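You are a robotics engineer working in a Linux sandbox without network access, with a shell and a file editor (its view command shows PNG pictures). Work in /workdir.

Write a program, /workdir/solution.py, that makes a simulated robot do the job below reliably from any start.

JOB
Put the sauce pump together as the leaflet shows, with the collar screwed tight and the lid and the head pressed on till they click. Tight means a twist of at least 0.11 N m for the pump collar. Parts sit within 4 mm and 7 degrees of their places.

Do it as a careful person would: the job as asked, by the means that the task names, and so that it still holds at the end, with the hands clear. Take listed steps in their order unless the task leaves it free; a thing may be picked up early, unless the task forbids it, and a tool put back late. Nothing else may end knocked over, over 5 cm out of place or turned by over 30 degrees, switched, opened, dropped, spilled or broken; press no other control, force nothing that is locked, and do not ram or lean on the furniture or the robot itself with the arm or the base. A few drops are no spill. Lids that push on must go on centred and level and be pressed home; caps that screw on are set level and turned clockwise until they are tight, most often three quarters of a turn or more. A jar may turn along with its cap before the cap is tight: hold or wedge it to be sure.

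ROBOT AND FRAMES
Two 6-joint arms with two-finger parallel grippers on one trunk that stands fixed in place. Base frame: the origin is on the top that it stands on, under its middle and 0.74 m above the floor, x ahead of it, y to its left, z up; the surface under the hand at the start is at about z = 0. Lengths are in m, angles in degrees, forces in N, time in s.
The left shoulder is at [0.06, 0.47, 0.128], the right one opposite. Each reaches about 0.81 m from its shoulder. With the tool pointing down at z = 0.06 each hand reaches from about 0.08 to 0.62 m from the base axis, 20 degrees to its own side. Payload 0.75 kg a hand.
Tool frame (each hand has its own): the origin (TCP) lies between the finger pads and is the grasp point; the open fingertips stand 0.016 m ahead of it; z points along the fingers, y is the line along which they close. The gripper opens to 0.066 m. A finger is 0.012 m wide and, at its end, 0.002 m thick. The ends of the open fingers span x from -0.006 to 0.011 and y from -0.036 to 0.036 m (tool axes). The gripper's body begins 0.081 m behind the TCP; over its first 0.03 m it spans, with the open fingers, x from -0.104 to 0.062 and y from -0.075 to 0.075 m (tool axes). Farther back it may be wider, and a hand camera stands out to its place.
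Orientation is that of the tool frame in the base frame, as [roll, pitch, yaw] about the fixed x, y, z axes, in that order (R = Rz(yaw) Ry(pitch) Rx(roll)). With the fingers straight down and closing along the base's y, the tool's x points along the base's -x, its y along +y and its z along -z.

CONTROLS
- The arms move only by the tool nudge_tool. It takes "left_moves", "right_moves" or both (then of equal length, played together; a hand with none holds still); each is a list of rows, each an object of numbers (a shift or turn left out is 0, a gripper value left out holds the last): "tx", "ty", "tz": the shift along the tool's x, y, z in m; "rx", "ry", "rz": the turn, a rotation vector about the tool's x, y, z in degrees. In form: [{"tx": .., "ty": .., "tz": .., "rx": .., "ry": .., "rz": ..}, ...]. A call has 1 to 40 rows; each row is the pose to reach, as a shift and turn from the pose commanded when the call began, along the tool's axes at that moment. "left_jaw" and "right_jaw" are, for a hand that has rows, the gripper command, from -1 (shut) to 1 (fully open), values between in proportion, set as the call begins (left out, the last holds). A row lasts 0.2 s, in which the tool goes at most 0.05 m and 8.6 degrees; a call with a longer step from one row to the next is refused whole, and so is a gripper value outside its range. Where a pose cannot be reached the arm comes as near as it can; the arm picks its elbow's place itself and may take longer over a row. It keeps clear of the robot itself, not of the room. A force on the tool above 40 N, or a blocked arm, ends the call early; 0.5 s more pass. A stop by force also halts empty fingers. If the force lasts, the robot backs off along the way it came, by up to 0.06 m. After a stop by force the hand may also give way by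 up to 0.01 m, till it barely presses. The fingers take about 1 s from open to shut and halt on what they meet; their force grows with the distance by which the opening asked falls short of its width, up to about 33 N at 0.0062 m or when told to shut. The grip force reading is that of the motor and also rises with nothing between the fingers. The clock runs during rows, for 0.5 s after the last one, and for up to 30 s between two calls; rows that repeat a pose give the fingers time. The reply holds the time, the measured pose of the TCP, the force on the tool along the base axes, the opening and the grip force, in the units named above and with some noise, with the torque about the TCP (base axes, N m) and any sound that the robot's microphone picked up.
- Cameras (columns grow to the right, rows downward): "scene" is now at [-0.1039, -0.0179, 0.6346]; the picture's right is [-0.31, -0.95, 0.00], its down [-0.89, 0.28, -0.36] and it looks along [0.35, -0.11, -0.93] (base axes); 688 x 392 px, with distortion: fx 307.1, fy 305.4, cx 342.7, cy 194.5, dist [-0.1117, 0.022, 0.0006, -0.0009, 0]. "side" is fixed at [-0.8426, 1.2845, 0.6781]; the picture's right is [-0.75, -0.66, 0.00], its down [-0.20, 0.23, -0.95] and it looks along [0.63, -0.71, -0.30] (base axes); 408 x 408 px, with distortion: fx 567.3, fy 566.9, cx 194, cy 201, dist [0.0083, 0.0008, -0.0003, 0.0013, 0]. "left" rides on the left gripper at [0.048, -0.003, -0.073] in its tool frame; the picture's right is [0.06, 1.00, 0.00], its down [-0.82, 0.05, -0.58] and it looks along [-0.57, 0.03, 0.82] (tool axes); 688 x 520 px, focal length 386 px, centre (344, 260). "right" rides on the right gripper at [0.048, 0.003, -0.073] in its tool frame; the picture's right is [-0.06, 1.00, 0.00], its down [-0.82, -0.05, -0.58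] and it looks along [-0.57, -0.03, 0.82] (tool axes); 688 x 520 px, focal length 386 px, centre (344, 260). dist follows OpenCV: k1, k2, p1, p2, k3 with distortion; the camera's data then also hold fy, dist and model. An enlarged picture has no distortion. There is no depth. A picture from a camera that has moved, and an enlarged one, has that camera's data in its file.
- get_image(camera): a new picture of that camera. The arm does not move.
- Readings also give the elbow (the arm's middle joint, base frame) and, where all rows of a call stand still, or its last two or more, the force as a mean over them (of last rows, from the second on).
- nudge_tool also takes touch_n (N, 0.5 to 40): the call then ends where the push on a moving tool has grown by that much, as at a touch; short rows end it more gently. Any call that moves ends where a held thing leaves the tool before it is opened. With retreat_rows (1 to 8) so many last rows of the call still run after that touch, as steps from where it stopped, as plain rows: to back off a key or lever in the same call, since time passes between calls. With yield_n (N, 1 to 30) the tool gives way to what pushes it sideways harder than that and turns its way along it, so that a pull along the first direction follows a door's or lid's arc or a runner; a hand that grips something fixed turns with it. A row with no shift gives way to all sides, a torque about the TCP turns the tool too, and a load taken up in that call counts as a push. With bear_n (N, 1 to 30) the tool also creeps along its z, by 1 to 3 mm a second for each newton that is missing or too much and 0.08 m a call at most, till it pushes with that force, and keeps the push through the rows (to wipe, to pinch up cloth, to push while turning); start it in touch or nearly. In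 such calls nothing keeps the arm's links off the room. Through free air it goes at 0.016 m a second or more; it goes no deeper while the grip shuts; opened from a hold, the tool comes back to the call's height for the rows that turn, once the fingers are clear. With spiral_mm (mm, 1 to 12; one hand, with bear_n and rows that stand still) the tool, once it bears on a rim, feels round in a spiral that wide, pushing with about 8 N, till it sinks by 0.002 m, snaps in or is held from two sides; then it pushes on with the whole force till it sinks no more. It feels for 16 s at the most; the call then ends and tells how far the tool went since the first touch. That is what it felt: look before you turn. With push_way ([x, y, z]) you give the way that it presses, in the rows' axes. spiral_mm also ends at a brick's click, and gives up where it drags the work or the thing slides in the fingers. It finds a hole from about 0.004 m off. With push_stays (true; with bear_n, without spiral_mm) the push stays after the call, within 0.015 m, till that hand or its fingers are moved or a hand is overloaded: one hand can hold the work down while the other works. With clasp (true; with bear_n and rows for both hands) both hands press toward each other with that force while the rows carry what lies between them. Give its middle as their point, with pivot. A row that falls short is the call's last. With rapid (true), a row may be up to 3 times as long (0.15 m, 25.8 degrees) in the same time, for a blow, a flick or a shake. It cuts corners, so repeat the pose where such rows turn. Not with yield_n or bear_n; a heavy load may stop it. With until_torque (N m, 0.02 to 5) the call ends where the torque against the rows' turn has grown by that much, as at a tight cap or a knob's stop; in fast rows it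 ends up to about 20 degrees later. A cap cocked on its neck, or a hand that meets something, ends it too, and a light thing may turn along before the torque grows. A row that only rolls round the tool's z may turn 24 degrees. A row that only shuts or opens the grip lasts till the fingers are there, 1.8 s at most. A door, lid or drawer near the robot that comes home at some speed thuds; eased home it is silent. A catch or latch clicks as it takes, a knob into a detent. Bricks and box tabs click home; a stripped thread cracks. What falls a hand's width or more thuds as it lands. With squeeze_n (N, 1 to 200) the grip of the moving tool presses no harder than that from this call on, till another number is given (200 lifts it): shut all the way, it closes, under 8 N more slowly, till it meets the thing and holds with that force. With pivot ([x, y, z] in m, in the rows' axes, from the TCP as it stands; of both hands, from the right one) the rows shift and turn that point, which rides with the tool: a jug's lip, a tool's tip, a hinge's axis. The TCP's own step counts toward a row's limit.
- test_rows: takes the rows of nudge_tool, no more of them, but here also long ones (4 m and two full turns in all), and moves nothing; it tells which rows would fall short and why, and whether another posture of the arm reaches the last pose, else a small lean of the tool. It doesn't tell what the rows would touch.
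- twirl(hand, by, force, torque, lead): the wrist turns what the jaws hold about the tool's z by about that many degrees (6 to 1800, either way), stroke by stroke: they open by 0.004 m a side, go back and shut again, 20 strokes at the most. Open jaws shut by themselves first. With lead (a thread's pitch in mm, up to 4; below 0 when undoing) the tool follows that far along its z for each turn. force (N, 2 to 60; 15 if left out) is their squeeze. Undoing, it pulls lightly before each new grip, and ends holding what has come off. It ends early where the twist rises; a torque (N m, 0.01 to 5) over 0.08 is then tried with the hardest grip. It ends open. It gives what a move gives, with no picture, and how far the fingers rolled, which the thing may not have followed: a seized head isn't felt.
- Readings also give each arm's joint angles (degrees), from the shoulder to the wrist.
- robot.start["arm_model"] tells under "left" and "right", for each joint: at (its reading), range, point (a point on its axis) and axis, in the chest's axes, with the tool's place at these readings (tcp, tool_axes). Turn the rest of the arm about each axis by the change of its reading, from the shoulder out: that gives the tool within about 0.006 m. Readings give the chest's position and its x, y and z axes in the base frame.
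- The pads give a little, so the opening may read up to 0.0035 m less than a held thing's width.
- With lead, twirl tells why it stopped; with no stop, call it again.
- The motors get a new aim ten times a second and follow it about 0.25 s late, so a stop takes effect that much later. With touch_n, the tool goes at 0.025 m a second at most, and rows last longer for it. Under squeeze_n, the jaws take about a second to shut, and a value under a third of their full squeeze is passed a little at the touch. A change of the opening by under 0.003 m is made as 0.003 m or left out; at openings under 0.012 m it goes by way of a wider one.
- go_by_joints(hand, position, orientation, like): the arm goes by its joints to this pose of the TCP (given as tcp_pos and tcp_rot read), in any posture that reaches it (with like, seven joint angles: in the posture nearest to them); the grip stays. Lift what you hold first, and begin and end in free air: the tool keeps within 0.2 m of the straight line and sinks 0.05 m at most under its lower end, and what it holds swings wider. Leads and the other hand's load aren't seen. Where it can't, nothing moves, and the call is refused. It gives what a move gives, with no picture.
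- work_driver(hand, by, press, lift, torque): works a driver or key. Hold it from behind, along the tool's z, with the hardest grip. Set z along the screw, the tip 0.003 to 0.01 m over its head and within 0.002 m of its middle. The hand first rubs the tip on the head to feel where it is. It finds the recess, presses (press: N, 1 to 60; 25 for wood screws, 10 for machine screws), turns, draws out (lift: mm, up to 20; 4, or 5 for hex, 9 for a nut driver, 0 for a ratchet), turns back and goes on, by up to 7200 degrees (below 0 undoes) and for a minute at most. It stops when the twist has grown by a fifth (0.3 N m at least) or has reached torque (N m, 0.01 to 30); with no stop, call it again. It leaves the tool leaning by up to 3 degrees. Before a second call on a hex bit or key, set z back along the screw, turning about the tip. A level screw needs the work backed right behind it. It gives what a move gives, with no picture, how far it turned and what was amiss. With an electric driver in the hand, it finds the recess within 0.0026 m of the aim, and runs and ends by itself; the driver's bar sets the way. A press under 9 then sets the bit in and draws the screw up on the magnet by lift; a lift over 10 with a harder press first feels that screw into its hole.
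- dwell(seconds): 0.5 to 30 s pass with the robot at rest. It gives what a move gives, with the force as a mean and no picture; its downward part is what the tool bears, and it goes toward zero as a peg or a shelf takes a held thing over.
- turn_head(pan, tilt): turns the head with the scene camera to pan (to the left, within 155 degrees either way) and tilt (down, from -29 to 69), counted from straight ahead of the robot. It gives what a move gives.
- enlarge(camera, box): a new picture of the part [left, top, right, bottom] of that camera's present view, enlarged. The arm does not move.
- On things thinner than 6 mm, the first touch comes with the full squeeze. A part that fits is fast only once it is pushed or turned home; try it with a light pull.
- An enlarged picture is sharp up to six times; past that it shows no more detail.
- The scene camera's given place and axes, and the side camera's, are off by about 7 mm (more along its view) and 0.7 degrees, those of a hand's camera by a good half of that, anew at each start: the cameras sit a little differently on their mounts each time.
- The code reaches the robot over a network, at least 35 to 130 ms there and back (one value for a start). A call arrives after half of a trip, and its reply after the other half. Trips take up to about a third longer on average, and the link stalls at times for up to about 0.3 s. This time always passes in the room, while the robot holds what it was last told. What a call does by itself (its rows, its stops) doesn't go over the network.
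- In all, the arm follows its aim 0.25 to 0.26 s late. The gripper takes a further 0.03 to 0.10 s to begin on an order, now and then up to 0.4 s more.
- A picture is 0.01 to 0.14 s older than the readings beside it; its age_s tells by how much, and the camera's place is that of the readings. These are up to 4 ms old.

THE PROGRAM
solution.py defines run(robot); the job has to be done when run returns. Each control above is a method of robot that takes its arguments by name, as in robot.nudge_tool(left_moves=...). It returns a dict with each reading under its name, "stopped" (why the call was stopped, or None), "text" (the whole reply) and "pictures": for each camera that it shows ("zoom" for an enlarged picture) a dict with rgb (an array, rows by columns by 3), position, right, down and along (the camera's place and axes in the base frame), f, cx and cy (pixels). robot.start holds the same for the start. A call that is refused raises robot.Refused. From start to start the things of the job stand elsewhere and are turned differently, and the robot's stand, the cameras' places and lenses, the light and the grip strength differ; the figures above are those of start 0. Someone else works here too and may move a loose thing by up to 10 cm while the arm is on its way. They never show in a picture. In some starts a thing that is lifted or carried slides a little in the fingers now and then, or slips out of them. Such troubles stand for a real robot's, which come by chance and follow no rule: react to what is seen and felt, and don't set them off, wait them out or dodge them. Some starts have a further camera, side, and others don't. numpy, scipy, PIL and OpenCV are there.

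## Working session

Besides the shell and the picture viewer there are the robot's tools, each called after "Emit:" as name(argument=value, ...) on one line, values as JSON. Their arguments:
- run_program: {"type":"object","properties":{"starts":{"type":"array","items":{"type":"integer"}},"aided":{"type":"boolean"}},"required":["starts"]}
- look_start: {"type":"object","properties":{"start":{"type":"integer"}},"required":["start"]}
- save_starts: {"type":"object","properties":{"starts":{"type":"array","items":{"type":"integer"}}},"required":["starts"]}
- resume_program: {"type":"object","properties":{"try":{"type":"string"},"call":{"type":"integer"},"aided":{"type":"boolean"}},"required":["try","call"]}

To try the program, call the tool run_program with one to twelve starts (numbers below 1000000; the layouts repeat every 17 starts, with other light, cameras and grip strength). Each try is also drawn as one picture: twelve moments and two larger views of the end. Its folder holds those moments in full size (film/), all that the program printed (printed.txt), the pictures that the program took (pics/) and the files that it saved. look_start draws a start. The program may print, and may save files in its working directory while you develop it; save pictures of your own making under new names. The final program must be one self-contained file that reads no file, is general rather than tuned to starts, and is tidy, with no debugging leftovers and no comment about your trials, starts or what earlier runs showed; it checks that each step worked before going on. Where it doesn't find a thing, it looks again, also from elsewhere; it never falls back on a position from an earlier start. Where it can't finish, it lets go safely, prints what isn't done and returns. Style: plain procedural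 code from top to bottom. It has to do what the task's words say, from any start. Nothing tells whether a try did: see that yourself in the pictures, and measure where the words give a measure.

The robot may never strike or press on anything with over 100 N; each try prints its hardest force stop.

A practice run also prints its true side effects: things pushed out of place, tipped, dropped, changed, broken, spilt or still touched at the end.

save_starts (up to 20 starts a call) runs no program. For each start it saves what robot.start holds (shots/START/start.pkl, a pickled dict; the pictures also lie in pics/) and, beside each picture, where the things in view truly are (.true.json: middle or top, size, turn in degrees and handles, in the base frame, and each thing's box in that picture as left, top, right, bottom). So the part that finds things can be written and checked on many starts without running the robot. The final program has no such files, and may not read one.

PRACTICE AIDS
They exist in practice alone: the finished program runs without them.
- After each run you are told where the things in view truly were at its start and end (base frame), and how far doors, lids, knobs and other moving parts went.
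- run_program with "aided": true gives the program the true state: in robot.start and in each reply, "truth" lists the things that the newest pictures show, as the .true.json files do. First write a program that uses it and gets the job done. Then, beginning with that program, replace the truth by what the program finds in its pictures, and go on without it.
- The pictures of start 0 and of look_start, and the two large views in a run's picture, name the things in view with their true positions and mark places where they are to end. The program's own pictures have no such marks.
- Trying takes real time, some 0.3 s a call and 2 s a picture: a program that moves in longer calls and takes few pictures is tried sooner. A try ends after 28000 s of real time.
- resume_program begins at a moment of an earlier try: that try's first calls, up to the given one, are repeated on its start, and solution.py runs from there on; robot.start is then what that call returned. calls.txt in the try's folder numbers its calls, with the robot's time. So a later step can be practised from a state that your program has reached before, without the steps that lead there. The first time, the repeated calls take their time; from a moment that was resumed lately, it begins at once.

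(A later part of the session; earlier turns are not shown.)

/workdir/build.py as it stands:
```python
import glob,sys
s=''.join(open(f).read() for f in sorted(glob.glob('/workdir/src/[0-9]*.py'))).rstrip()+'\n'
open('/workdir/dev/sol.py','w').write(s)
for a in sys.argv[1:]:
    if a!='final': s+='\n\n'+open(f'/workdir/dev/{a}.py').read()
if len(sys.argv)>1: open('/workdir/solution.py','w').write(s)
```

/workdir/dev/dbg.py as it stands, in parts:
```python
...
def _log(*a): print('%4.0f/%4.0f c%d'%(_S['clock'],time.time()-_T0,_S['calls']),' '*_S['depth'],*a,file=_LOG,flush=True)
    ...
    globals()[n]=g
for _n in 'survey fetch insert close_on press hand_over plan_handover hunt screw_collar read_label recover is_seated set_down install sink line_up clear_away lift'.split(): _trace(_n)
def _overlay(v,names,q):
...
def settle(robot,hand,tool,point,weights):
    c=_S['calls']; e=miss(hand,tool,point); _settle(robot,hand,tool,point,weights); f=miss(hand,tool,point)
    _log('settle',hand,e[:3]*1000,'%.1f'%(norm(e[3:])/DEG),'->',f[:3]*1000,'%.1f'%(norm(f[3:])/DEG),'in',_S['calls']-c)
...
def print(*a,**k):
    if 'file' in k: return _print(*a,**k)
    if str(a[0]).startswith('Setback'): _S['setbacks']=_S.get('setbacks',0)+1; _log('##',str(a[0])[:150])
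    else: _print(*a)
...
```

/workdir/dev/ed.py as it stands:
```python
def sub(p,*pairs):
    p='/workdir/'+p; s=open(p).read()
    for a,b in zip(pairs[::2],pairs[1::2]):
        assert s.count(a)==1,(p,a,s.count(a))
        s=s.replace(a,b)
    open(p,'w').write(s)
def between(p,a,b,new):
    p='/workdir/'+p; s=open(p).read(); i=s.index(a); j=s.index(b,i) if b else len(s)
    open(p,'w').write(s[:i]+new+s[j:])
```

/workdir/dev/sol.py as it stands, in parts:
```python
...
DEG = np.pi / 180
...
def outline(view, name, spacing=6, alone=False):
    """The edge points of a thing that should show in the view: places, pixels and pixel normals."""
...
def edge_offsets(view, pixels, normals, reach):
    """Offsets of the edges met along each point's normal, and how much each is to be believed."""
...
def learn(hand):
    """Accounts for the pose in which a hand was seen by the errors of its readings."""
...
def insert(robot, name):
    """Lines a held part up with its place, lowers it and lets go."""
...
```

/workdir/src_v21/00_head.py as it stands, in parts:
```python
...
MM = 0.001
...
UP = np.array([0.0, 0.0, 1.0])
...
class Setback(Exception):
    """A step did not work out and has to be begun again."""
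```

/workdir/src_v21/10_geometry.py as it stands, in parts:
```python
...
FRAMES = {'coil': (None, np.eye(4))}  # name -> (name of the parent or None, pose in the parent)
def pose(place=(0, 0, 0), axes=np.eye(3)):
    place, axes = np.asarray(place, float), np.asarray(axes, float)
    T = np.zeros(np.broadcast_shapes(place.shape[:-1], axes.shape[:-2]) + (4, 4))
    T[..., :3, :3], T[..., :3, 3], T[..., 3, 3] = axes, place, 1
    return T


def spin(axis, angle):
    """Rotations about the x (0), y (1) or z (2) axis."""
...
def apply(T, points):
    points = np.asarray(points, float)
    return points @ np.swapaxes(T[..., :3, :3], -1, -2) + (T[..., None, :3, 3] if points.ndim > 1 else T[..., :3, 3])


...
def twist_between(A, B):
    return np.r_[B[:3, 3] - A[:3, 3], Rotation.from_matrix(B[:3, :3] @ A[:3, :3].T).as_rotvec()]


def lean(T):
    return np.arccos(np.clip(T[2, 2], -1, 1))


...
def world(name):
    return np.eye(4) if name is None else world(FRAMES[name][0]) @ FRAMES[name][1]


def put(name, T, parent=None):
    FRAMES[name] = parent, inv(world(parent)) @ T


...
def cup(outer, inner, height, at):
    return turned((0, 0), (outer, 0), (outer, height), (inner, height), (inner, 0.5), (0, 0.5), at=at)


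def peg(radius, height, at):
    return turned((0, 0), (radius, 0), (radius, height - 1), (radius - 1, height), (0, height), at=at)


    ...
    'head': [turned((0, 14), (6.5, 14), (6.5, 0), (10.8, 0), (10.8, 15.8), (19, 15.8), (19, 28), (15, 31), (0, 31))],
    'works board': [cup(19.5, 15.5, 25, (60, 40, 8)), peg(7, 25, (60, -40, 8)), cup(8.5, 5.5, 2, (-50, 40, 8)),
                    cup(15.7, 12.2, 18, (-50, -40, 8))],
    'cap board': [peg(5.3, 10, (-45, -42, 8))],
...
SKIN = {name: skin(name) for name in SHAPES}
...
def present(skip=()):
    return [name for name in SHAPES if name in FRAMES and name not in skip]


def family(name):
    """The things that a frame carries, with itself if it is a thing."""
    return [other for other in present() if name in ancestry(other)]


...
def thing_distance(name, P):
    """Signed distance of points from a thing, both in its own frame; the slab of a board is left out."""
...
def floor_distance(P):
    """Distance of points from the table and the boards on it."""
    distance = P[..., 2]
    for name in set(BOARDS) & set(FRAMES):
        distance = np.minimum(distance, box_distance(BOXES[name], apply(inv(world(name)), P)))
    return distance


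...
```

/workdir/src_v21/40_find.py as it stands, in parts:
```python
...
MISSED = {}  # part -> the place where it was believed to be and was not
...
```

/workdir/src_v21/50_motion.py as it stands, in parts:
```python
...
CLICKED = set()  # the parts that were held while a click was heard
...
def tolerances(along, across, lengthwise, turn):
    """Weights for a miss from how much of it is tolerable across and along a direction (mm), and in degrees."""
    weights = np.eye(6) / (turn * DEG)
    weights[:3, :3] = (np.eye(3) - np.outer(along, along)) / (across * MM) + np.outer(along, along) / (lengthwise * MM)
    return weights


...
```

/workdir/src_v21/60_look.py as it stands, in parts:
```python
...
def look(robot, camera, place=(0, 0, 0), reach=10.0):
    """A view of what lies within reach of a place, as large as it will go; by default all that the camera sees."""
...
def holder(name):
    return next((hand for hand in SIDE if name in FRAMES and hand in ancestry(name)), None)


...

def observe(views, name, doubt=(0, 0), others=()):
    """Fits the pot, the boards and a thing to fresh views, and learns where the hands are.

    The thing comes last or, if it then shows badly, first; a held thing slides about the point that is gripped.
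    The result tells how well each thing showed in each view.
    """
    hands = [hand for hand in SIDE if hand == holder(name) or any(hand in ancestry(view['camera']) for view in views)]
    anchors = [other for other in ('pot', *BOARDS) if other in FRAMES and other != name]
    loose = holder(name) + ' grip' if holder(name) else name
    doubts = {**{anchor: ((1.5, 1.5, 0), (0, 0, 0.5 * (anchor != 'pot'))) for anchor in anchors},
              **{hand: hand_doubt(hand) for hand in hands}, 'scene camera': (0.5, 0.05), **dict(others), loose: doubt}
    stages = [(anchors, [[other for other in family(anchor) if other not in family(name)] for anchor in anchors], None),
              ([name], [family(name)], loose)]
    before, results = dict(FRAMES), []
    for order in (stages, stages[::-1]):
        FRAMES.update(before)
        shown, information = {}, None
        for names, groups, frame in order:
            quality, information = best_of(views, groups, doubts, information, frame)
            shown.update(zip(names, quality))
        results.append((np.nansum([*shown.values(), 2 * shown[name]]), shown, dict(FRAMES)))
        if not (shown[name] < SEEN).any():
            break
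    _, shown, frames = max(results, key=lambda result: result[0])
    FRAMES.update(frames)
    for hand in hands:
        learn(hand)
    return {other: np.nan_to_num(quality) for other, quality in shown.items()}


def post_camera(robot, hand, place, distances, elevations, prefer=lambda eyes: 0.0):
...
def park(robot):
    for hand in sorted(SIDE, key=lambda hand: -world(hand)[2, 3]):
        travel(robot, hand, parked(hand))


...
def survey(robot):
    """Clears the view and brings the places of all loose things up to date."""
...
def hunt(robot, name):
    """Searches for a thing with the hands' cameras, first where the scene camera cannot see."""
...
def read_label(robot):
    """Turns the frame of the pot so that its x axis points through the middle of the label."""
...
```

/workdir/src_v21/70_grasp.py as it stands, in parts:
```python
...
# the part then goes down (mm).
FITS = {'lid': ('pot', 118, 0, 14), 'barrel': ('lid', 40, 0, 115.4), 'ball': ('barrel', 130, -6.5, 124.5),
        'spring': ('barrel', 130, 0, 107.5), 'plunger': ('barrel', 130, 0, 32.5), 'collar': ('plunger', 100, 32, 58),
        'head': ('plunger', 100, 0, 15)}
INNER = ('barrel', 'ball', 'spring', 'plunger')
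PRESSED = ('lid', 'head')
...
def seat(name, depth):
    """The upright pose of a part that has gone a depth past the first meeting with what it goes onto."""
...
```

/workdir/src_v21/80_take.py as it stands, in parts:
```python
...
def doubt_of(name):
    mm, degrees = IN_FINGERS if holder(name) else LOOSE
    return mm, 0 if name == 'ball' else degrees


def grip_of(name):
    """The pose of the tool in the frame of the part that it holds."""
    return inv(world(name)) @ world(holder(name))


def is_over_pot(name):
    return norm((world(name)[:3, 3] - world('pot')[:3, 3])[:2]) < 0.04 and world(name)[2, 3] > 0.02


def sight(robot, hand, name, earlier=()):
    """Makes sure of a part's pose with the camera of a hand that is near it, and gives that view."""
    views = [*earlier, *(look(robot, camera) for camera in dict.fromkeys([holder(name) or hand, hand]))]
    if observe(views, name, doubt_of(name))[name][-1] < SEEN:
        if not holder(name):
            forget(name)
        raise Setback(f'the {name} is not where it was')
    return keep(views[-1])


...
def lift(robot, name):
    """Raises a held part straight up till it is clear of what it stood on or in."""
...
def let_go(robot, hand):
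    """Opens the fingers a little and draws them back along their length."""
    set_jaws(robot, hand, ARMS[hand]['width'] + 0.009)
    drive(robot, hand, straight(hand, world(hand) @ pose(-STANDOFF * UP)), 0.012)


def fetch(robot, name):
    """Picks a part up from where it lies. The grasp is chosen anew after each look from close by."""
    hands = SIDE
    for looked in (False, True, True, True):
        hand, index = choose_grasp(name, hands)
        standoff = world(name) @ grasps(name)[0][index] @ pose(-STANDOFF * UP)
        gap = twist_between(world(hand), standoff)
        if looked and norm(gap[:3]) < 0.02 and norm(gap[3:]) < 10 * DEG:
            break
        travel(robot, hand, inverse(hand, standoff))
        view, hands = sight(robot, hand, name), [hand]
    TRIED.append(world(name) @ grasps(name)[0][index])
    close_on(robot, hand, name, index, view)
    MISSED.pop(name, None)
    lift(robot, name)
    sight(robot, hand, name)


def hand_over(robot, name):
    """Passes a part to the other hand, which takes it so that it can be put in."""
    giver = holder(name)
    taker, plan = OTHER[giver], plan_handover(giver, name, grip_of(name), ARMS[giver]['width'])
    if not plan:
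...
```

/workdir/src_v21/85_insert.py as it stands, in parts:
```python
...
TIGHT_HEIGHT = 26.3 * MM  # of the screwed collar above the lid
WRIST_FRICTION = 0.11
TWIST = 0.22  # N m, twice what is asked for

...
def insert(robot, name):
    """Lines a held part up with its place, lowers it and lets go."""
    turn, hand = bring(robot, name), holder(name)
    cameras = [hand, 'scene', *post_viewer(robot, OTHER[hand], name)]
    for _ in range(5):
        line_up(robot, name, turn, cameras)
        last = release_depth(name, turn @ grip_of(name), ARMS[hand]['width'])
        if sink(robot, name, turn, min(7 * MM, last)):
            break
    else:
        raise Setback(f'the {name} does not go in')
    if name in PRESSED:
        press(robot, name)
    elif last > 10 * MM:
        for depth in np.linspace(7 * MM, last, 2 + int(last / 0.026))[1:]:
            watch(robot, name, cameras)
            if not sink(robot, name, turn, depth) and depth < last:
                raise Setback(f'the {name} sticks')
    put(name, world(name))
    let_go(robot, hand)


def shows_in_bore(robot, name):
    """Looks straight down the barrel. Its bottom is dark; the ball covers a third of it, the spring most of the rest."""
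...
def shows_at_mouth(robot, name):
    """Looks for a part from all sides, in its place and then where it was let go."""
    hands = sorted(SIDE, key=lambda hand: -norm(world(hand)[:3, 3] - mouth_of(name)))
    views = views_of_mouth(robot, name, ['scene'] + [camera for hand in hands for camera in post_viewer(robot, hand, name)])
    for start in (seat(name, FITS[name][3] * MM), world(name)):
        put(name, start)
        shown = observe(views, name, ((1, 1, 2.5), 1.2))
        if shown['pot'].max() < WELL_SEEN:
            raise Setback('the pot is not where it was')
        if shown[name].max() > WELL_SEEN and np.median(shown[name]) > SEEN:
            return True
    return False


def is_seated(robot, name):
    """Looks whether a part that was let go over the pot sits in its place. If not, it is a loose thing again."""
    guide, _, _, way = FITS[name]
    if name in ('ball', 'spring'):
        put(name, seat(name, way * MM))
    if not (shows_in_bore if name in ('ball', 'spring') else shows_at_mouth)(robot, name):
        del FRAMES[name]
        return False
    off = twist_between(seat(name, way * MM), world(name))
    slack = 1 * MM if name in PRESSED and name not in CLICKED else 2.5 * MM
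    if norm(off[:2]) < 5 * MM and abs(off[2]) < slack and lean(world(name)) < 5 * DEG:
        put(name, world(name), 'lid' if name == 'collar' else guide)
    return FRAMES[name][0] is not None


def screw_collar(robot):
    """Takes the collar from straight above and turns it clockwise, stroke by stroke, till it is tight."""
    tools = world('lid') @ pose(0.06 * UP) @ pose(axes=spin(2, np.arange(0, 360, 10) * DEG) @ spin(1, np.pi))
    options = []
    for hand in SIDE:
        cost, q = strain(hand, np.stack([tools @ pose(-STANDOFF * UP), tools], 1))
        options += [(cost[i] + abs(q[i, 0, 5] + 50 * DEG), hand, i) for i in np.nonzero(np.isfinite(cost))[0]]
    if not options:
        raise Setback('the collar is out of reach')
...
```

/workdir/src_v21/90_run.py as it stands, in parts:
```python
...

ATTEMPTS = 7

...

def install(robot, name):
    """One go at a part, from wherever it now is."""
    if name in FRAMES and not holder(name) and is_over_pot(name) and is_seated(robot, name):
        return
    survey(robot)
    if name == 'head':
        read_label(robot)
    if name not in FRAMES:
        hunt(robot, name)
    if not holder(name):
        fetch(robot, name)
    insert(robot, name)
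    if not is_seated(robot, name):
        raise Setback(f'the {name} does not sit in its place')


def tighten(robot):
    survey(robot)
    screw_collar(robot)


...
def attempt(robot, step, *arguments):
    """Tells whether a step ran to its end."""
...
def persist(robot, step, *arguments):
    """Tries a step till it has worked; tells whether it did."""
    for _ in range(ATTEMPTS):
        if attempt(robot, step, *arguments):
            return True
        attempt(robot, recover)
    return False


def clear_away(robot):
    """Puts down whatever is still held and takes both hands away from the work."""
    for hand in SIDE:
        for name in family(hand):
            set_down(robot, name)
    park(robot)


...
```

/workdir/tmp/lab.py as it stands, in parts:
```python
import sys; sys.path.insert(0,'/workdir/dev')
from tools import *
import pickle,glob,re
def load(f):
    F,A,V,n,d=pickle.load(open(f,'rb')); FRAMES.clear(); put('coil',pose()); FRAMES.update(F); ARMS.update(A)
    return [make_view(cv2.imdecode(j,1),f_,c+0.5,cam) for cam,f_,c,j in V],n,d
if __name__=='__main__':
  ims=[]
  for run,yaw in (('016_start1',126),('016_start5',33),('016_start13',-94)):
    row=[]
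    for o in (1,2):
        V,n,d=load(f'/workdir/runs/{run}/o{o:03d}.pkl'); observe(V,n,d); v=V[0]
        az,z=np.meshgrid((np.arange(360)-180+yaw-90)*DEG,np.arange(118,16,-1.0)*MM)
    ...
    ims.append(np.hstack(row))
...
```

```bash
cd /workdir && cat dev/x4.py; grep -n "screw_collar" runs/021_start{0,2,4}/log.txt; ls runs/021_start2/s*.pkl; grep -h "roll" runs/021_start*/log.txt | awk '{print $4,$6,$10}' | tr -d ']' | awk '{ if ($1=="0.7") printf "%s ", $3; else printf "\n[%s] ", $3 }' | grep -v "^\[[^ ]*\] $"; ls runs/021_start2 | grep -v "^[ot][0-9]"; cat runs/021_start2/printed.txt | tail -5
```

```text
def experiment(robot):
    F,A,V,n,d=pickle.load(open('/workdir/runs/016_start13/o060.pkl','rb')); FRAMES.update(F); ARMS.update(A)
    for c in ('scene','left','right'):
        v=view_of(robot.get_image(camera=c)['pictures'][c],c+' camera'); LENSES[c]={k:v[k] for k in ('camera','f','centre','size')}
    note(robot.dwell(seconds=0.5)); hand='right'; arm=ARMS[hand]
    place=apply(world('collar'),22*MM*UP)
    def obs():
        observe([look(robot,hand),look(robot,'scene',place,0.1)],'collar',{'collar':((0.5,0.5,2),(1,1,0))}); _log('collar z',world('collar')[2,3]*1000)
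    obs()
    a=np.arange(-165,166,15); Q=np.tile(arm['q'],(len(a),1)); Q[:,5]=a*DEG
    gap=clearance(hand,Q,0.06,family('pot')); _log('q',arm['q']/DEG,'gap',gap*1000)
    def centre():
        z=world(hand)[:3,0]*[1,1,0]
        tool=pose(apply(world('lid'),60*MM*UP),spin(2,np.arctan2(-z[1],-z[0]))@spin(1,np.pi)); settle(robot,hand,tool,0*UP,tolerances(UP,0.9,2.5,1.5))
    def roll(deg,step=8,say=True):
        n=int(abs(deg)/step)+1; c=arm['q']+arm['lead']
        r=send(robot,hand,c+np.linspace(0,deg*DEG,n+1)[1:,None]*np.eye(6)[5]); t=_S['truth']
        if say: _log('   q6 %.1f lag %.2f'%(arm['q'][5]/DEG,arm['lead'][5]/DEG),'M',r[hand+'_moment'],'F',r[hand+'_ft_force'],'z %.1f'%(world(hand)[2,3]*1000),'collar',t['collar']['centre'][2],t['collar']['yaw'],'lid',t['lid']['yaw'],'pot',t['pot']['yaw'])
        return abs(r[hand+'_moment'][2])
    for stroke in range(10):
        roll(-70-arm['q'][5]/DEG,say=False); obs(); centre()
        set_jaws(robot,hand,0,squeeze_n=200)
        drive(robot,hand,[arm['q']],push=7,free=False)
        m=0
        for i in range(10):
            m=roll(14,say=i in (0,9))
            if m>0.21: break
        if m>0.21:
            for i in range(25):
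                if roll(2)>0.9: break
            break
        drive(robot,hand,[arm['q']],free=False)
        set_jaws(robot,hand,0.06)
    set_jaws(robot,hand,0.06)
    obs()
runs/021_start0/log.txt:308: 647/1146 c412  screw_collar
runs/021_start2/log.txt:267: 514/1067 c364  screw_collar
runs/021_start4/log.txt:260: 516/1013 c347  screw_collar
runs/021_start2/s0019.pkl
runs/021_start2/s0030.pkl
runs/021_start2/s0041.pkl
runs/021_start2/s0065.pkl
runs/021_start2/s0076.pkl
runs/021_start2/s0087.pkl
runs/021_start2/s0097.pkl
runs/021_start2/s0106.pkl
runs/021_start2/s0155.pkl
runs/021_start2/s0166.pkl
runs/021_start2/s0176.pkl
runs/021_start2/s0197.pkl
runs/021_start2/s0207.pkl
runs/021_start2/s0218.pkl
runs/021_start2/s0247.pkl
runs/021_start2/s0257.pkl
runs/021_start2/s0270.pkl
runs/021_start2/s0296.pkl
runs/021_start2/s0307.pkl
runs/021_start2/s0318.pkl
runs/021_start2/s0364.pkl
runs/021_start2/s0457.pkl
runs/021_start2/s0474.pkl
runs/021_start2/s0489.pkl

[-0.09] 0.02 0.13 0.15 0.14 0.3 0.31 0.36 
[-0.28] -0.09 0.38 
[-0.17] -0.03 0.17 0.14 0.24 0.44 
[-0.19] 0.05 0.28 0.29 0.37 
[-0.12] 0.02 0.38 
[-0.17] -0.04 0.16 0.36 
[-0.11] 0.04 0.27 0.4 
[-0.32] 0.03 0.35 
[-0.24] -0.03 0.34 
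[-0.33] -0.21 0.12 0.37 
[-0.21] -0.07 0.14 0.39 
[-0.07] 0.12 0.12 0.16 0.42 
calls.txt
film
film.png
log.txt
pics
printed.txt
s0019.pkl
s0030.pkl
s0041.pkl
s0065.pkl
s0076.pkl
s0087.pkl
s0097.pkl
s0106.pkl
s0155.pkl
s0166.pkl
s0176.pkl
s0197.pkl
s0207.pkl
s0218.pkl
s0247.pkl
s0257.pkl
s0270.pkl
s0296.pkl
s0307.pkl
s0318.pkl
s0364.pkl
s0457.pkl
s0474.pkl
s0489.pkl
solution.py
The sauce pump is put together.
real 1662 s, setbacks 1
```

```bash
cd /workdir && ls runs | tr '\n' ' '; grep -l "lag" runs/*/log.txt | while read f; do echo $f; grep "lag" $f | cut -c16-160 | tail -32; done
```

```text
002_start0 003_start0 003_start13 004_start13 005_start1 006_start1 006_start18 008_start0 008_start1 008_start10 008_start11 008_start2 008_start3 008_start4 008_start5 008_start6 008_start7 008_start8 008_start9 009_start10 009_start12 009_start13 009_start14 009_start15 009_start16 009_start7 010_start1 010_start5 011_start1 011_start13 011_start5 012_start1 012_start5 013_start1 014_start34 014_start36 014_start37 014_start38 014_start40 014_start41 014_start42 014_start43 014_start48 015_start1 015_start13 015_start5 016_start1 016_start13 016_start5 017_start13 018_start13 019_start1 019_start13 019_start5 019_start9 020_start0 020_start10 020_start11 020_start14 020_start2 020_start3 020_start4 020_start7 021_start0 021_start11 021_start12 021_start14 021_start15 021_start16 021_start2 021_start3 021_start4 021_start6 021_start7 021_start8 runs/018_start13/log.txt
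   q6 -56.5 lag 0.49 M [0.0, -0.11, 0.09] F [2.3, 6.2, 8.4] z 164.7 collar 0.152 95.0 lid 55.0 pot -94.0
   q6 69.8 lag 0.26 M [-0.49, -0.04, 0.12] F [0.4, 4.3, 5.7] z 163.7 collar 0.151 -31.0 lid 55.0 pot -94.0
   q6 -56.1 lag 0.49 M [-0.15, 0.13, 0.12] F [1.3, 1.3, 1.2] z 163.3 collar 0.151 -45.0 lid 55.0 pot -94.0
   q6 70.0 lag 0.46 M [-0.63, -0.15, 0.14] F [1.3, 6.2, 2.2] z 162.2 collar 0.15 -171.0 lid 55.0 pot -94.0
    q6 -55.8 lag 0.56 M [-0.41, 0.2, 0.08] F [0.8, 1.1, 3.8] z 165.3 collar 0.15 176.0 lid 55.0 pot -94.0
    q6 70.2 lag 0.59 M [-0.61, -0.17, 0.15] F [1.1, 5.6, 3.5] z 164.5 collar 0.149 51.0 lid 55.0 pot -94.0
    q6 -57.2 lag 0.50 M [-0.04, 0.02, 0.11] F [0.0, 3.0, 8.5] z 164.1 collar 0.148 38.0 lid 55.0 pot -94.0
    q6 28.2 lag 1.17 M [-0.1, 0.22, 0.58] F [1.8, 5.2, 11.8] z 163.3 collar 0.148 -48.0 lid 52.0 pot -94.0
    q6 29.9 lag 1.46 M [0.33, 0.05, 0.57] F [-2.0, -8.8, 2.2] z 163.3 collar 0.148 -49.0 lid 51.0 pot -94.0
    q6 31.8 lag 1.58 M [0.35, 0.03, 0.48] F [-0.6, -7.9, 1.8] z 163.3 collar 0.148 -51.0 lid 49.0 pot -94.0
    q6 33.8 lag 1.58 M [0.34, 0.04, 0.63] F [0.3, -8.1, 2.2] z 163.3 collar 0.148 -53.0 lid 47.0 pot -94.0
    q6 35.8 lag 1.57 M [0.36, 0.03, 0.56] F [-0.5, -7.8, 1.9] z 163.3 collar 0.148 -55.0 lid 46.0 pot -94.0
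    q6 37.8 lag 1.57 M [0.0, 0.05, 0.58] F [0.7, -1.1, 7.6] z 163.3 collar 0.148 -57.0 lid 44.0 pot -94.0
    q6 39.6 lag 1.70 M [-0.02, 0.01, 0.57] F [0.6, -1.9, 5.9] z 163.3 collar 0.148 -59.0 lid 42.0 pot -94.0
    q6 41.8 lag 1.58 M [-0.22, -0.02, 0.57] F [1.9, 4.3, 9.7] z 163.3 collar 0.148 -61.0 lid 40.0 pot -94.0
    q6 44.0 lag 1.37 M [-0.2, -0.03, 0.6] F [0.6, 0.2, 8.8] z 163.3 collar 0.148 -63.0 lid 38.0 pot -94.0
    q6 45.9 lag 1.44 M [0.14, -0.07, 0.55] F [-1.6, -5.5, 3.4] z 163.3 collar 0.148 -65.0 lid 36.0 pot -94.0
    q6 47.7 lag 1.69 M [0.07, -0.09, 0.56] F [-0.8, -5.7, 4.9] z 163.3 collar 0.148 -67.0 lid 35.0 pot -94.0
    q6 49.9 lag 1.47 M [0.45, -0.02, 0.61] F [-1.0, -8.0, 2.3] z 163.3 collar 0.148 -69.0 lid 33.0 pot -94.0
    q6 51.9 lag 1.49 M [0.2, -0.02, 0.59] F [-0.8, -5.4, 4.5] z 163.3 collar 0.148 -71.0 lid 31.0 pot -94.0
    q6 53.8 lag 1.58 M [0.14, -0.07, 0.54] F [-0.7, -5.6, 3.9] z 163.3 collar 0.148 -73.0 lid 29.0 pot -94.0
    q6 55.9 lag 1.49 M [0.08, -0.05, 0.61] F [-0.9, -5.6, 5.4] z 163.3 collar 0.148 -75.0 lid 27.0 pot -94.0
    q6 58.1 lag 1.28 M [0.25, 0.04, 0.44] F [-0.5, -5.7, 6.3] z 163.2 collar 0.148 -77.0 lid 25.0 pot -94.0
    q6 59.7 lag 1.69 M [-0.21, -0.01, 0.72] F [1.2, 4.8, 11.6] z 163.2 collar 0.148 -79.0 lid 24.0 pot -94.0
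    q6 62.0 lag 1.38 M [-0.37, -0.06, 0.61] F [1.2, 4.3, 12.6] z 163.4 collar 0.148 -81.0 lid 21.0 pot -94.0
    q6 63.6 lag 1.72 M [-0.4, -0.05, 0.55] F [1.1, 4.9, 11.0] z 163.4 collar 0.148 -83.0 lid 20.0 pot -94.0
    q6 65.7 lag 1.63 M [-0.28, 0.01, 0.64] F [1.9, 5.6, 11.2] z 163.4 collar 0.148 -85.0 lid 18.0 pot -94.0
    q6 67.7 lag 1.64 M [-0.3, -0.04, 0.62] F [0.5, 3.7, 10.2] z 163.4 collar 0.148 -87.0 lid 16.0 pot -94.0
    q6 69.7 lag 1.72 M [-0.32, -0.05, 0.6] F [0.5, 2.2, 8.3] z 163.4 collar 0.148 -88.0 lid 14.0 pot -94.0
    q6 71.9 lag 1.50 M [0.3, -0.08, 0.62] F [-1.2, -7.9, 2.3] z 163.4 collar 0.148 -91.0 lid 12.0 pot -94.0
    q6 73.7 lag 1.71 M [-0.38, 0.0, 0.6] F [-0.1, 8.0, 11.1] z 163.3 collar 0.148 -92.0 lid 11.0 pot -94.0
    q6 75.9 lag 1.50 M [0.23, -0.14, 0.58] F [-1.2, -7.7, 2.2] z 163.3 collar 0.148 -94.0 lid 9.0 pot -94.0
```

```bash
cd /workdir && cat > tmp/e1.py <<'EOF'
import sys; sys.path.insert(0,'dev')
from ed import *
sub('src/10_geometry.py',
"""    'works board': [cup(19.5, 15.5, 25, (60, 40, 8)), peg(7, 25, (60, -40, 8)), cup(8.5, 5.5, 2, (-50, 40, 8)),
                    cup(15.7, 12.2, 18, (-50, -40, 8))],""",
"""    'works board': [cup(19.5, 15.5, 25.8, (60, 40.3, 8)), peg(7, 26.5, (60, -40, 8)), cup(8.5, 5.5, 3, (-50, 40, 8)),
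                    cup(15.7, 12.5, 18.8, (-50, -40.3, 8))],""")
sub('src/60_look.py',
"""def observe(views, name, doubt=(0, 0), others=()):""",
'''def turn_to_spout(views):
    """Turns the head, whose body is round, about its own axis if its spout shows clearly better elsewhere."""
    (parent, start), options = FRAMES['head'], []
    for degrees in (0, *range(4, 357, 2)):
        FRAMES['head'], score = (parent, start @ pose(axes=spin(2, degrees * DEG))), 12 * (degrees == 0)
        for view in views:
            P, pixels, normals = outline(view, 'head', 30)
            spout = norm(apply(inv(world('head')), P)[:, :2], axis=1) > 0.02
            if spout.any():
                offset, belief = edge_offsets(view, pixels[spout], normals[spout], 7)
                score += ((belief * np.exp(-0.5 * (offset / 4) ** 2)).max(1) - 0.3).sum()
        options.append((score, FRAMES['head']))
    FRAMES['head'] = max(options, key=lambda option: option[0])[1]


def observe(views, name, doubt=(0, 0), others=()):''',
"""    for hand in hands:
        learn(hand)
""","""    for hand in hands:
        learn(hand)
    if name == 'head':
        turn_to_spout(views)
""")
EOF
python3 tmp/e1.py && python3 build.py && cat > tmp/t1.py <<'EOF'
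from lab import *
import time
import sol
_t=sol.turn_to_spout
def dbg(views):
    (parent, start), options = FRAMES['head'], []
    t=time.time()
    for degrees in (0, *range(4, 357, 2)):
        FRAMES['head'], score = (parent, start @ pose(axes=spin(2, degrees * DEG))), 0
        for view in views:
            P, pixels, normals = outline(view, 'head', 30)
            spout = norm(apply(inv(world('head')), P)[:, :2], axis=1) > 0.02
            if spout.any():
                offset, belief = edge_offsets(view, pixels[spout], normals[spout], 7)
                score += ((belief * np.exp(-0.5 * (offset / 4) ** 2)).max(1) - 0.3).sum()
        options.append((score, degrees))
    FRAMES['head']=parent,start
    b=max(options); far=max(o for o in options if abs((o[1]-b[1]+180)%360-180)>12)
    print('   zero %.0f best %.0f at %d; next %.0f at %d; t %.1f'%(options[0][0],*b,*far,time.time()-t))
sol.turn_to_spout=dbg
for run in sys.argv[1:]:
  for f in sorted(glob.glob(f'/workdir/runs/{run}/o*.pkl')):
    F,A,V,n,d=pickle.load(open(f,'rb'))
    if n!='head' or d is None: continue
    V,n,d=load(f); print(f[-22:],len(V),end=' '); print(observe(V,n,*d)['head'])
EOF
cd tmp && (python3 t1.py 021_start3 021_start0 > a.txt & python3 t1.py 021_start2 021_start14 021_start15 > b.txt; wait); cat a.txt b.txt | paste - - | cut -c1-130
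```

```text
ns/021_start3/o073.pkl 1    zero 17 best 17 at 0; next -2 at 346; t 0.5	[0.67]
ns/021_start3/o074.pkl 2    zero 30 best 30 at 0; next -1 at 258; t 1.2	[0.69 0.77]
ns/021_start3/o075.pkl 1    zero 33 best 33 at 0; next 0 at 266; t 0.7	[0.77]
ns/021_start3/o076.pkl 2    zero -6 best 26 at 332; next 6 at 136; t 1.7	[0.43 0.43]
ns/021_start3/o080.pkl 2    zero -22 best 48 at 332; next 2 at 318; t 1.2	[0.6  0.45]
ns/021_start3/o081.pkl 2    zero -17 best 34 at 332; next 4 at 318; t 1.2	[0.63 0.53]
ns/021_start3/o082.pkl 3    zero -21 best 41 at 332; next 5 at 318; t 1.6	[0.5  0.64 0.51]
ns/021_start3/o083.pkl 1    zero -14 best 19 at 332; next 6 at 290; t 0.7	[0.5]
ns/021_start3/o084.pkl 3    zero -28 best 69 at 334; next 23 at 318; t 1.7	[0.58 0.49 0.59]
ns/021_start3/o085.pkl 3    zero -28 best 77 at 334; next 23 at 320; t 1.7	[0.59 0.5  0.6 ]
ns/021_start3/o086.pkl 3    zero -29 best 81 at 334; next 23 at 320; t 2.2	[0.59 0.5  0.59]
ns/021_start3/o087.pkl 3    zero 1 best 97 at 338; next 10 at 236; t 2.2	[0.57 0.61 0.56]
ns/021_start0/o093.pkl 1    zero 35 best 35 at 0; next 13 at 14; t 0.6	[0.64]
ns/021_start0/o094.pkl 1    zero 30 best 30 at 0; next 10 at 342; t 0.5	[0.58]
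ns/021_start0/o095.pkl 2    zero 26 best 26 at 0; next 10 at 152; t 1.3	[0.   0.61]
ns/021_start0/o096.pkl 1    zero 29 best 29 at 0; next 17 at 144; t 1.1	[0.63]
ns/021_start0/o097.pkl 2    zero 59 best 59 at 0; next 14 at 246; t 1.6	[0.65 0.76]
ns/021_start0/o098.pkl 2    zero 60 best 60 at 0; next 18 at 240; t 1.5	[0.65 0.78]
ns/021_start0/o099.pkl 3    zero 58 best 58 at 0; next 2 at 328; t 1.6	[0.75 0.61 0.79]
ns/021_start0/o100.pkl 1    zero 21 best 21 at 0; next 2 at 328; t 1.2	[0.8]
ns/021_start0/o101.pkl 3    zero 62 best 62 at 0; next 17 at 14; t 1.8	[0.8  0.72 0.67]
ns/021_start0/o102.pkl 3    zero 71 best 71 at 0; next 21 at 16; t 1.9	[0.78 0.75 0.63]
ns/021_start0/o103.pkl 3    zero 79 best 79 at 0; next 16 at 16; t 2.9	[0.78 0.72 0.65]
ns/021_start0/o104.pkl 3    zero 86 best 86 at 0; next 12 at 288; t 2.7	[0.75 0.72 0.76]
ns/021_start2/o072.pkl 1    zero 34 best 34 at 0; next 23 at 346; t 0.6	[0.74]
ns/021_start2/o073.pkl 2    zero 64 best 64 at 0; next 46 at 346; t 1.3	[0.71 0.73]
ns/021_start2/o074.pkl 1    zero 33 best 33 at 0; next 14 at 54; t 0.6	[0.8]
ns/021_start2/o075.pkl 3    zero 89 best 89 at 0; next 16 at 328; t 2.1	[0.67 0.77 0.63]
ns/021_start2/o076.pkl 3    zero 90 best 90 at 0; next 20 at 330; t 2.0	[0.7  0.76 0.63]
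ns/021_start2/o077.pkl 3    zero 91 best 91 at 0; next 21 at 344; t 1.8	[0.72 0.77 0.66]
ns/021_start2/o078.pkl 3    zero 101 best 101 at 0; next 10 at 242; t 2.4	[0.79 0.62 0.8 ]
s/021_start14/o073.pkl 1    zero 27 best 27 at 0; next 6 at 96; t 0.9	[0.85]
s/021_start14/o074.pkl 2    zero 33 best 33 at 0; next 2 at 104; t 1.1	[0.92 0.88]
s/021_start14/o075.pkl 1    zero 33 best 33 at 0; next 2 at 68; t 0.8	[0.89]
s/021_start14/o076.pkl 3    zero 99 best 99 at 0; next 9 at 258; t 1.9	[0.77 0.74 0.76]
s/021_start14/o077.pkl 3    zero 95 best 95 at 0; next 7 at 258; t 2.1	[0.76 0.74 0.77]
s/021_start14/o078.pkl 3    zero 96 best 96 at 0; next 12 at 262; t 2.2	[0.75 0.72 0.74]
s/021_start14/o079.pkl 3    zero 92 best 92 at 0; next 10 at 178; t 2.9	[0.77 0.79 0.74]
s/021_start15/o076.pkl 1    zero 29 best 29 at 0; next -1 at 346; t 0.9	[0.66]
s/021_start15/o077.pkl 2    zero 57 best 57 at 0; next -2 at 216; t 1.1	[0.65 0.7 ]
s/021_start15/o078.pkl 1    zero 34 best 34 at 0; next 0 at 212; t 0.8	[0.71]
s/021_start15/o079.pkl 2    zero 66 best 66 at 0; next 7 at 14; t 1.5	[0.63 0.68]
s/021_start15/o080.pkl 2    zero 66 best 66 at 0; next 6 at 16; t 1.1	[0.63 0.71]
s/021_start15/o081.pkl 3    zero 58 best 58 at 0; next 6 at 26; t 2.3	[0.53 0.6  0.83]
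s/021_start15/o082.pkl 1    zero 7 best 9 at 144; next 8 at 26; t 0.7	[0.78]
s/021_start15/o083.pkl 3    zero 70 best 70 at 0; next 18 at 24; t 3.0	[0.79 0.73 0.72]
s/021_start15/o084.pkl 3    zero 69 best 69 at 0; next 23 at 22; t 1.7	[0.8  0.7  0.68]
s/021_start15/o085.pkl 3    zero 71 best 71 at 0; next 18 at 22; t 1.8	[0.8  0.73 0.69]
s/021_start15/o086.pkl 3    zero 90 best 90 at 0; next 16 at 22; t 1.8	[0.8  0.72 0.83]
```

```bash
cd /workdir && cat > tmp/e2.py <<'EOF'
import sys; sys.path.insert(0,'dev')
from ed import *
sub('src/60_look.py', "12 * (degrees == 0)", "20 * (degrees == 0)")
sub('src/70_grasp.py', "'lid': ('pot', 118, 0, 14)", "'lid': ('pot', 118, 0, 13.5)", "'head': ('plunger', 100, 0, 15)}", "'head': ('plunger', 100, 0, 14.5)}")
sub('src/80_take.py',
"""    return mm, 0 if name == 'ball' else degrees
""","""    return mm, 0 if name == 'ball' else np.maximum(degrees, 1.5 * (name == 'head'))
""",
'''def sight(robot, hand, name, earlier=()):''',
'''def leave(name):
    """Notes that a part is no longer held. Over the pot it is taken to be in its place till a look shows otherwise."""
    put(name, world(name), FITS[name][0] if is_over_pot(name) else None)


def sight(robot, hand, name, earlier=()):''',
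'''def fetch(robot, name):
    """Picks a part up from where it lies. The grasp is chosen anew after each look from close by."""
''','''def take(robot, name):
    """Grips a part where it lies. The grasp is chosen anew after each look from close by."""
''',
"""    MISSED.pop(name, None)
    lift(robot, name)
    sight(robot, hand, name)
""",'''    MISSED.pop(name, None)


def fetch(robot, name):
    take(robot, name)
    lift(robot, name)
    if name != 'ball':
        sight(robot, holder(name), name)
''',
"""            sight(robot, hand, name)
            settle(robot, hand, poses[i] @ grip_of(name), 0 * UP, tolerances(UP, 5, 2, 4))
            put(name, world(name))
""","""            observe([look(robot, hand)], name, doubt_of(name))
            settle(robot, hand, poses[i] @ grip_of(name), 0 * UP, tolerances(UP, 5, 2, 4))
            leave(name)
""")
sub('src/85_insert.py',
"""WRIST_FRICTION = 0.11
""","""WRIST_FRICTION = 0.16  # N m
""",
"""    put(name, world(name))
    let_go(robot, hand)


def shows_in_bore""",'''    leave(name)
    let_go(robot, hand)


def point_spout(robot):
    """Takes the head where it sits and, without lifting it, turns its spout over the label."""
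    take(robot, 'head')
    hand = holder('head')
    settle(robot, hand, pose(world('head')[:3, 3], world('pot')[:3, :3]) @ grip_of('head'), 0 * UP, tolerances(UP, 4, 4, 1.5))
    leave('head')
    let_go(robot, hand)


def shows_in_bore''',
"""        put(name, start)
        shown""","""        put(name, start, FITS[name][0])
        shown""")
between('src/85_insert.py','def is_seated','def screw_collar','''def is_seated(robot, name):
    """Looks whether a part that was let go over the pot sits in its place. If not, it is a loose thing again."""
    guide, _, _, way = FITS[name]
    inside = name in ('ball', 'spring')
    if inside:
        put(name, seat(name, way * MM), guide)
    shown = shows_in_bore(robot, name) if inside else shows_at_mouth(robot, name)
    off = twist_between(seat(name, way * MM), world(name))
    near = shown and norm(off[:2]) < 5 * MM and abs(off[2]) < 2.5 * MM and lean(world(name)) < 5 * DEG
    if name in PRESSED and name in CLICKED:
        return near and (name == 'lid' or abs(off[5]) < 4 * DEG)
    if near and name not in PRESSED:
        put(name, world(name), 'lid' if name == 'collar' else guide)
        return True
    put(name, world(name))
    if not shown:
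        del FRAMES[name]
    return False


''')
between('src/90_run.py','def install','def tighten','''def install(robot, name):
    """One go at a part, from wherever it now is."""
    survey(robot)
    if name not in family('pot'):
        if name == 'head':
            read_label(robot)
        if name not in FRAMES:
            hunt(robot, name)
        if not holder(name):
            fetch(robot, name)
        insert(robot, name)
    elif name == 'head' and name in CLICKED and not is_seated(robot, name):
        park(robot)
        point_spout(robot)
    if not is_seated(robot, name):
        raise Setback(f'the {name} does not sit in its place')


''')
sub('src/90_run.py',
"ATTEMPTS = 7","ATTEMPTS = 10",
"""                put(name, world(name))
                if not is_over_pot(name):
""","""                leave(name)
                if not is_over_pot(name):
""",
'''    """Tries a step till it has worked; tells whether it did."""
    for _ in range(ATTEMPTS):
        if attempt(robot, step, *arguments):
            return True
        attempt(robot, recover)
''','''    """Tries a step till it has worked, now and then with empty hands; tells whether it did."""
    for count in range(1, ATTEMPTS + 1):
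        if attempt(robot, step, *arguments):
            return True
        attempt(robot, recover)
        if count % 3 == 0:
            attempt(robot, clear_away)
''')
sub('dev/dbg.py',"'survey fetch insert close_on","'survey point_spout fetch insert close_on")
EOF
python3 tmp/e2.py && python3 build.py dbg && cat dev/stat.py
```

```text
import sys,glob,re,numpy as np
P='lid barrel ball spring plunger collar head'.split()
for run in sorted(glob.glob(f'/workdir/runs/{sys.argv[1]}_*'),key=lambda r:int(r.split('start')[1])):
    L=open(run+'/log.txt').read().split('\n'); row={p:[0,0,None,''] for p in P}; cur=None; M=0; st=0
    for l in L:
        m=re.search(r'c\d+ +(line_up|sink|is_seated|hunt|hand_over|screw_collar) ?(\w*)',l)
        if m:
            cur=m[1],m[2]
            if m[1]=='line_up': row[m[2]][1]+=1
            if m[1] in('hunt','hand_over') and m[2] in row: row[m[2]][3]+={'hunt':'H','hand_over':'O'}[m[1]]
        m=re.search(r'obs \d+ (\w+) \[([ \d]+)\]',l)
        if m and cur==('line_up',m[1]):
            row[m[1]][0]+=1; e=re.search(r'err \[([^\]]*)\]',l); q=max(map(int,m[2].split()))
            row[m[1]][2]='q%d e%.1f'%(q,np.hypot(*map(float,e[1].split()[:2]))) if e else 'q%d'%q
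        m=re.search(r'roll ([\d.]+) .*M \[.*, (.*?)\]',l)
        if m: M=float(m[2]); st+=float(m[1])>5
    print(run.split('start')[1].rjust(5),' | '.join('%s%s %d/%d %s'%(p[:3],r[3],r[0],r[1],r[2]) for p,r in row.items()),'| st',st,M)
```

```bash
cd /workdir && cat > dev/x5.py <<'EOF'
_DONE=set()
def _once(k):
    if k in _DONE: return False
    _DONE.add(k); _log('## FAULT',k); return True
_fetch5=fetch
def fetch(robot,name):
    _fetch5(robot,name)
    if _once('down '+name):
        clear_away(robot); raise Setback('injected')
_insert5=insert
def insert(robot,name):
    if name=='head' and 'yaw' not in _DONE:
        put('pot',world('pot')@pose(axes=spin(2,20*DEG)))
        try: _insert5(robot,name); _once('yaw')
        finally:
            h=world('head'); put('pot',world('pot')@pose(axes=spin(2,-20*DEG))); put('head',h,FRAMES['head'][0])
    else: _insert5(robot,name)
EOF
cat > dev/x6.py <<'EOF'
_DONE=set(); _R=np.random.default_rng(int(time.time()*1e3)%100000)
def _shift(k):
    if k in _DONE: return
    _DONE.add(k)
    for _ in range(200):
        a=_R.uniform(0,6.28); d=_R.uniform(0.03,0.1)*np.array([np.cos(a),np.sin(a),0]); T=pose(d)@world('pot'); P=apply(T,SKIN['pot'])
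        if floor_distance(P*[1,1,0]+0.005*UP).min()>0.004 and all(thing_distance(o,apply(inv(world(o)),P)).min()>0.01 for o in present(family('pot'))): break
    _log('## FAULT pot',k,d*1000); put('pot',T)
_insert6=insert
def insert(robot,name):
    if name in ('lid','spring','head'): _shift('insert '+name)
    _insert6(robot,name)
_seated6=is_seated
def is_seated(robot,name):
    if name in ('ball','plunger'): _shift('seated '+name)
    return _seated6(robot,name)
_screw6=screw_collar
def screw_collar(robot):
    _shift('screw'); _screw6(robot)
EOF
python3 build.py dbg x5
```

```text
(no output)
```

Emit:
run_program(starts=[18,22,26,27], aided=true)

```text
start 18: the program ran to its end; ended at 1295 s after 804 calls; force stops 0; side effects: none; picture: runs/022_start18/film.png
truly, at the start (base frame, m): sauce pot middle [0.205, -0.033, 0.059], turned 126.0 degrees; pump barrel middle [0.33, -0.182, 0.073], turned 55.0 degrees; valve ball middle [0.238, -0.274, 0.015], turned 43.0 degrees; pump spring middle [0.273, -0.284, 0.046], turned -174.0 degrees; pump plunger middle [0.196, -0.282, 0.058], turned -81.0 degrees; pot lid middle [0.316, 0.193, 0.028], turned 73.0 degrees; pump collar middle [0.133, 0.21, 0.026], turned 162.0 degrees; pump head middle [0.147, 0.126, 0.024], turned -111.0 degrees; sauce pump leaflet middle [0.504, 0.02, 0.133], turned -91.0 degrees; sauce pump works board middle [0.239, -0.235, 0.017], turned -81.0 degrees; sauce pump cap board middle [0.255, 0.17, 0.009], turned -90.0 degrees
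truly, at the end (base frame, m): sauce pot middle [0.205, -0.034, 0.059], turned 126.0 degrees; pump barrel middle [0.205, -0.035, 0.094], turned 101.0 degrees; pump spring middle [0.205, -0.034, 0.089], turned 80.0 degrees; pump plunger middle [0.205, -0.034, 0.176], turned -82.0 degrees; pot lid middle [0.205, -0.034, 0.124], turned 42.0 degrees; pump collar middle [0.205, -0.034, 0.148], turned 5.0 degrees; pump head middle [0.224, -0.019, 0.227], turned 128.0 degrees; sauce pump works board middle [0.239, -0.235, 0.017], turned -81.0 degrees; sauce pump cap board middle [0.255, 0.17, 0.009], turned -90.0 degrees; label feeder middle [0.226, 0.64, 0.038], turned -90.0 degrees
The sauce pump is put together.
real 1341 s, setbacks 10

start 22: the program ran to its end; ended at 1214 s after 797 calls; force stops 0; side effects: none; picture: runs/022_start22/film.png
truly, at the start (base frame, m): sauce pot middle [0.236, -0.03, 0.059], turned 33.0 degrees; pump barrel middle [0.374, -0.257, 0.073], turned -113.0 degrees; pump spring middle [0.2, -0.177, 0.046], turned 49.0 degrees; pump plunger middle [0.24, -0.27, 0.058], turned -90.0 degrees; pot lid middle [0.378, 0.196, 0.028], turned -175.0 degrees; pump collar middle [0.206, 0.21, 0.026], turned -117.0 degrees; pump head middle [0.235, 0.128, 0.024], turned -90.0 degrees; sauce pump cap board middle [0.305, 0.17, 0.009], turned -90.0 degrees; sauce pump works board middle [0.29, -0.23, 0.017], turned -90.0 degrees; sauce pump leaflet middle [0.547, -0.163, 0.133], turned -83.0 degrees
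truly, at the end (base frame, m): sauce pot middle [0.236, -0.03, 0.059], turned 33.0 degrees; pump barrel middle [0.236, -0.029, 0.094], turned 35.0 degrees; pump spring middle [0.236, -0.029, 0.089], turned -120.0 degrees; pump plunger middle [0.236, -0.029, 0.176], turned 54.0 degrees; pot lid middle [0.236, -0.03, 0.124], turned -24.0 degrees; pump collar middle [0.236, -0.03, 0.148], turned 144.0 degrees; pump head middle [0.248, -0.049, 0.228], turned 32.0 degrees; sauce pump works board middle [0.29, -0.229, 0.017], turned -90.0 degrees; sauce pump cap board middle [0.304, 0.171, 0.009], turned -90.0 degrees; label feeder middle [0.276, 0.64, 0.038], turned -90.0 degrees; sauce pump leaflet middle [0.547, -0.163, 0.133], turned -83.0 degrees
The sauce pump is put together.
real 1324 s, setbacks 10

start 26: the program ran to its end; ended at 1215 s after 766 calls; force stops 0; side effects: none; picture: runs/022_start26/film.png
truly, at the start (base frame, m): sauce pot middle [0.184, -0.05, 0.059], turned 75.0 degrees; pump barrel middle [0.371, -0.384, 0.016], turned 20.0 degrees; valve ball middle [0.09, -0.221, 0.007], turned 25.0 degrees; pump spring middle [0.152, -0.174, 0.046], turned -57.0 degrees; pump plunger middle [0.19, -0.27, 0.058], turned -90.0 degrees; pot lid middle [0.315, 0.17, 0.028], turned -90.0 degrees; pump collar middle [0.137, 0.207, 0.026], turned -62.0 degrees; pump head middle [0.126, 0.116, 0.024], turned -79.0 degrees; sauce pump works board middle [0.24, -0.23, 0.017], turned -90.0 degrees; label feeder middle [0.226, 0.64, 0.038], turned -90.0 degrees; sauce pump cap board middle [0.255, 0.17, 0.009], turned -90.0 degrees; sauce pump leaflet middle [0.497, -0.049, 0.133], turned -90.0 degrees
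truly, at the end (base frame, m): sauce pot middle [0.184, -0.05, 0.059], turned 75.0 degrees; pump barrel middle [0.184, -0.051, 0.094], turned -109.0 degrees; pump spring middle [0.184, -0.051, 0.089], turned -22.0 degrees; pump plunger middle [0.184, -0.05, 0.176], turned -80.0 degrees; pot lid middle [0.184, -0.05, 0.124], turned 9.0 degrees; pump collar middle [0.184, -0.05, 0.148], turned -53.0 degrees; pump head middle [0.208, -0.056, 0.228], turned 76.0 degrees; sauce pump works board middle [0.24, -0.23, 0.017], turned -90.0 degrees; sauce pump cap board middle [0.255, 0.17, 0.009], turned -90.0 degrees; label feeder middle [0.226, 0.64, 0.038], turned -90.0 degrees; sauce pump leaflet middle [0.497, -0.049, 0.133], turned -90.0 degrees
The sauce pump is put together.
real 1313 s, setbacks 9

start 27: the program ran to its end; ended at 1186 s after 751 calls; force stops 0; side effects: none; picture: runs/022_start27/film.png
truly, at the start (base frame, m): sauce pot middle [0.227, -0.056, 0.059], turned -15.0 degrees; pump barrel middle [0.313, -0.304, 0.073], turned 114.0 degrees; valve ball middle [0.253, -0.276, 0.015], turned -21.0 degrees; pump spring middle [0.153, -0.232, 0.046], turned 146.0 degrees; pump plunger middle [0.179, -0.286, 0.058], turned -92.0 degrees; pot lid middle [0.311, 0.203, 0.028], turned 12.0 degrees; pump collar middle [0.354, 0.079, 0.024], turned -19.0 degrees; pump head middle [0.265, 0.038, 0.016], turned -59.0 degrees; label feeder middle [0.226, 0.64, 0.038], turned -90.0 degrees; sauce pump works board middle [0.23, -0.248, 0.017], turned -92.0 degrees; sauce pump cap board middle [0.255, 0.17, 0.009], turned -90.0 degrees
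truly, at the end (base frame, m): sauce pot middle [0.226, -0.056, 0.059], turned -15.0 degrees; pump barrel middle [0.227, -0.056, 0.094], turned 159.0 degrees; pump spring middle [0.227, -0.056, 0.089], turned -179.0 degrees; pump plunger middle [0.227, -0.056, 0.176], turned -127.0 degrees; pot lid middle [0.226, -0.056, 0.124], turned 129.0 degrees; pump collar middle [0.226, -0.056, 0.148], turned -130.0 degrees; pump head middle [0.221, -0.08, 0.228], turned -13.0 degrees; sauce pump works board middle [0.23, -0.248, 0.017], turned -92.0 degrees; sauce pump cap board middle [0.255, 0.17, 0.009], turned -90.0 degrees; label feeder middle [0.226, 0.64, 0.038], turned -90.0 degrees; sauce pump leaflet middle [0.495, -0.03, 0.133], turned -90.0 degrees
The sauce pump is put together.
real 1276 s, setbacks 8
```

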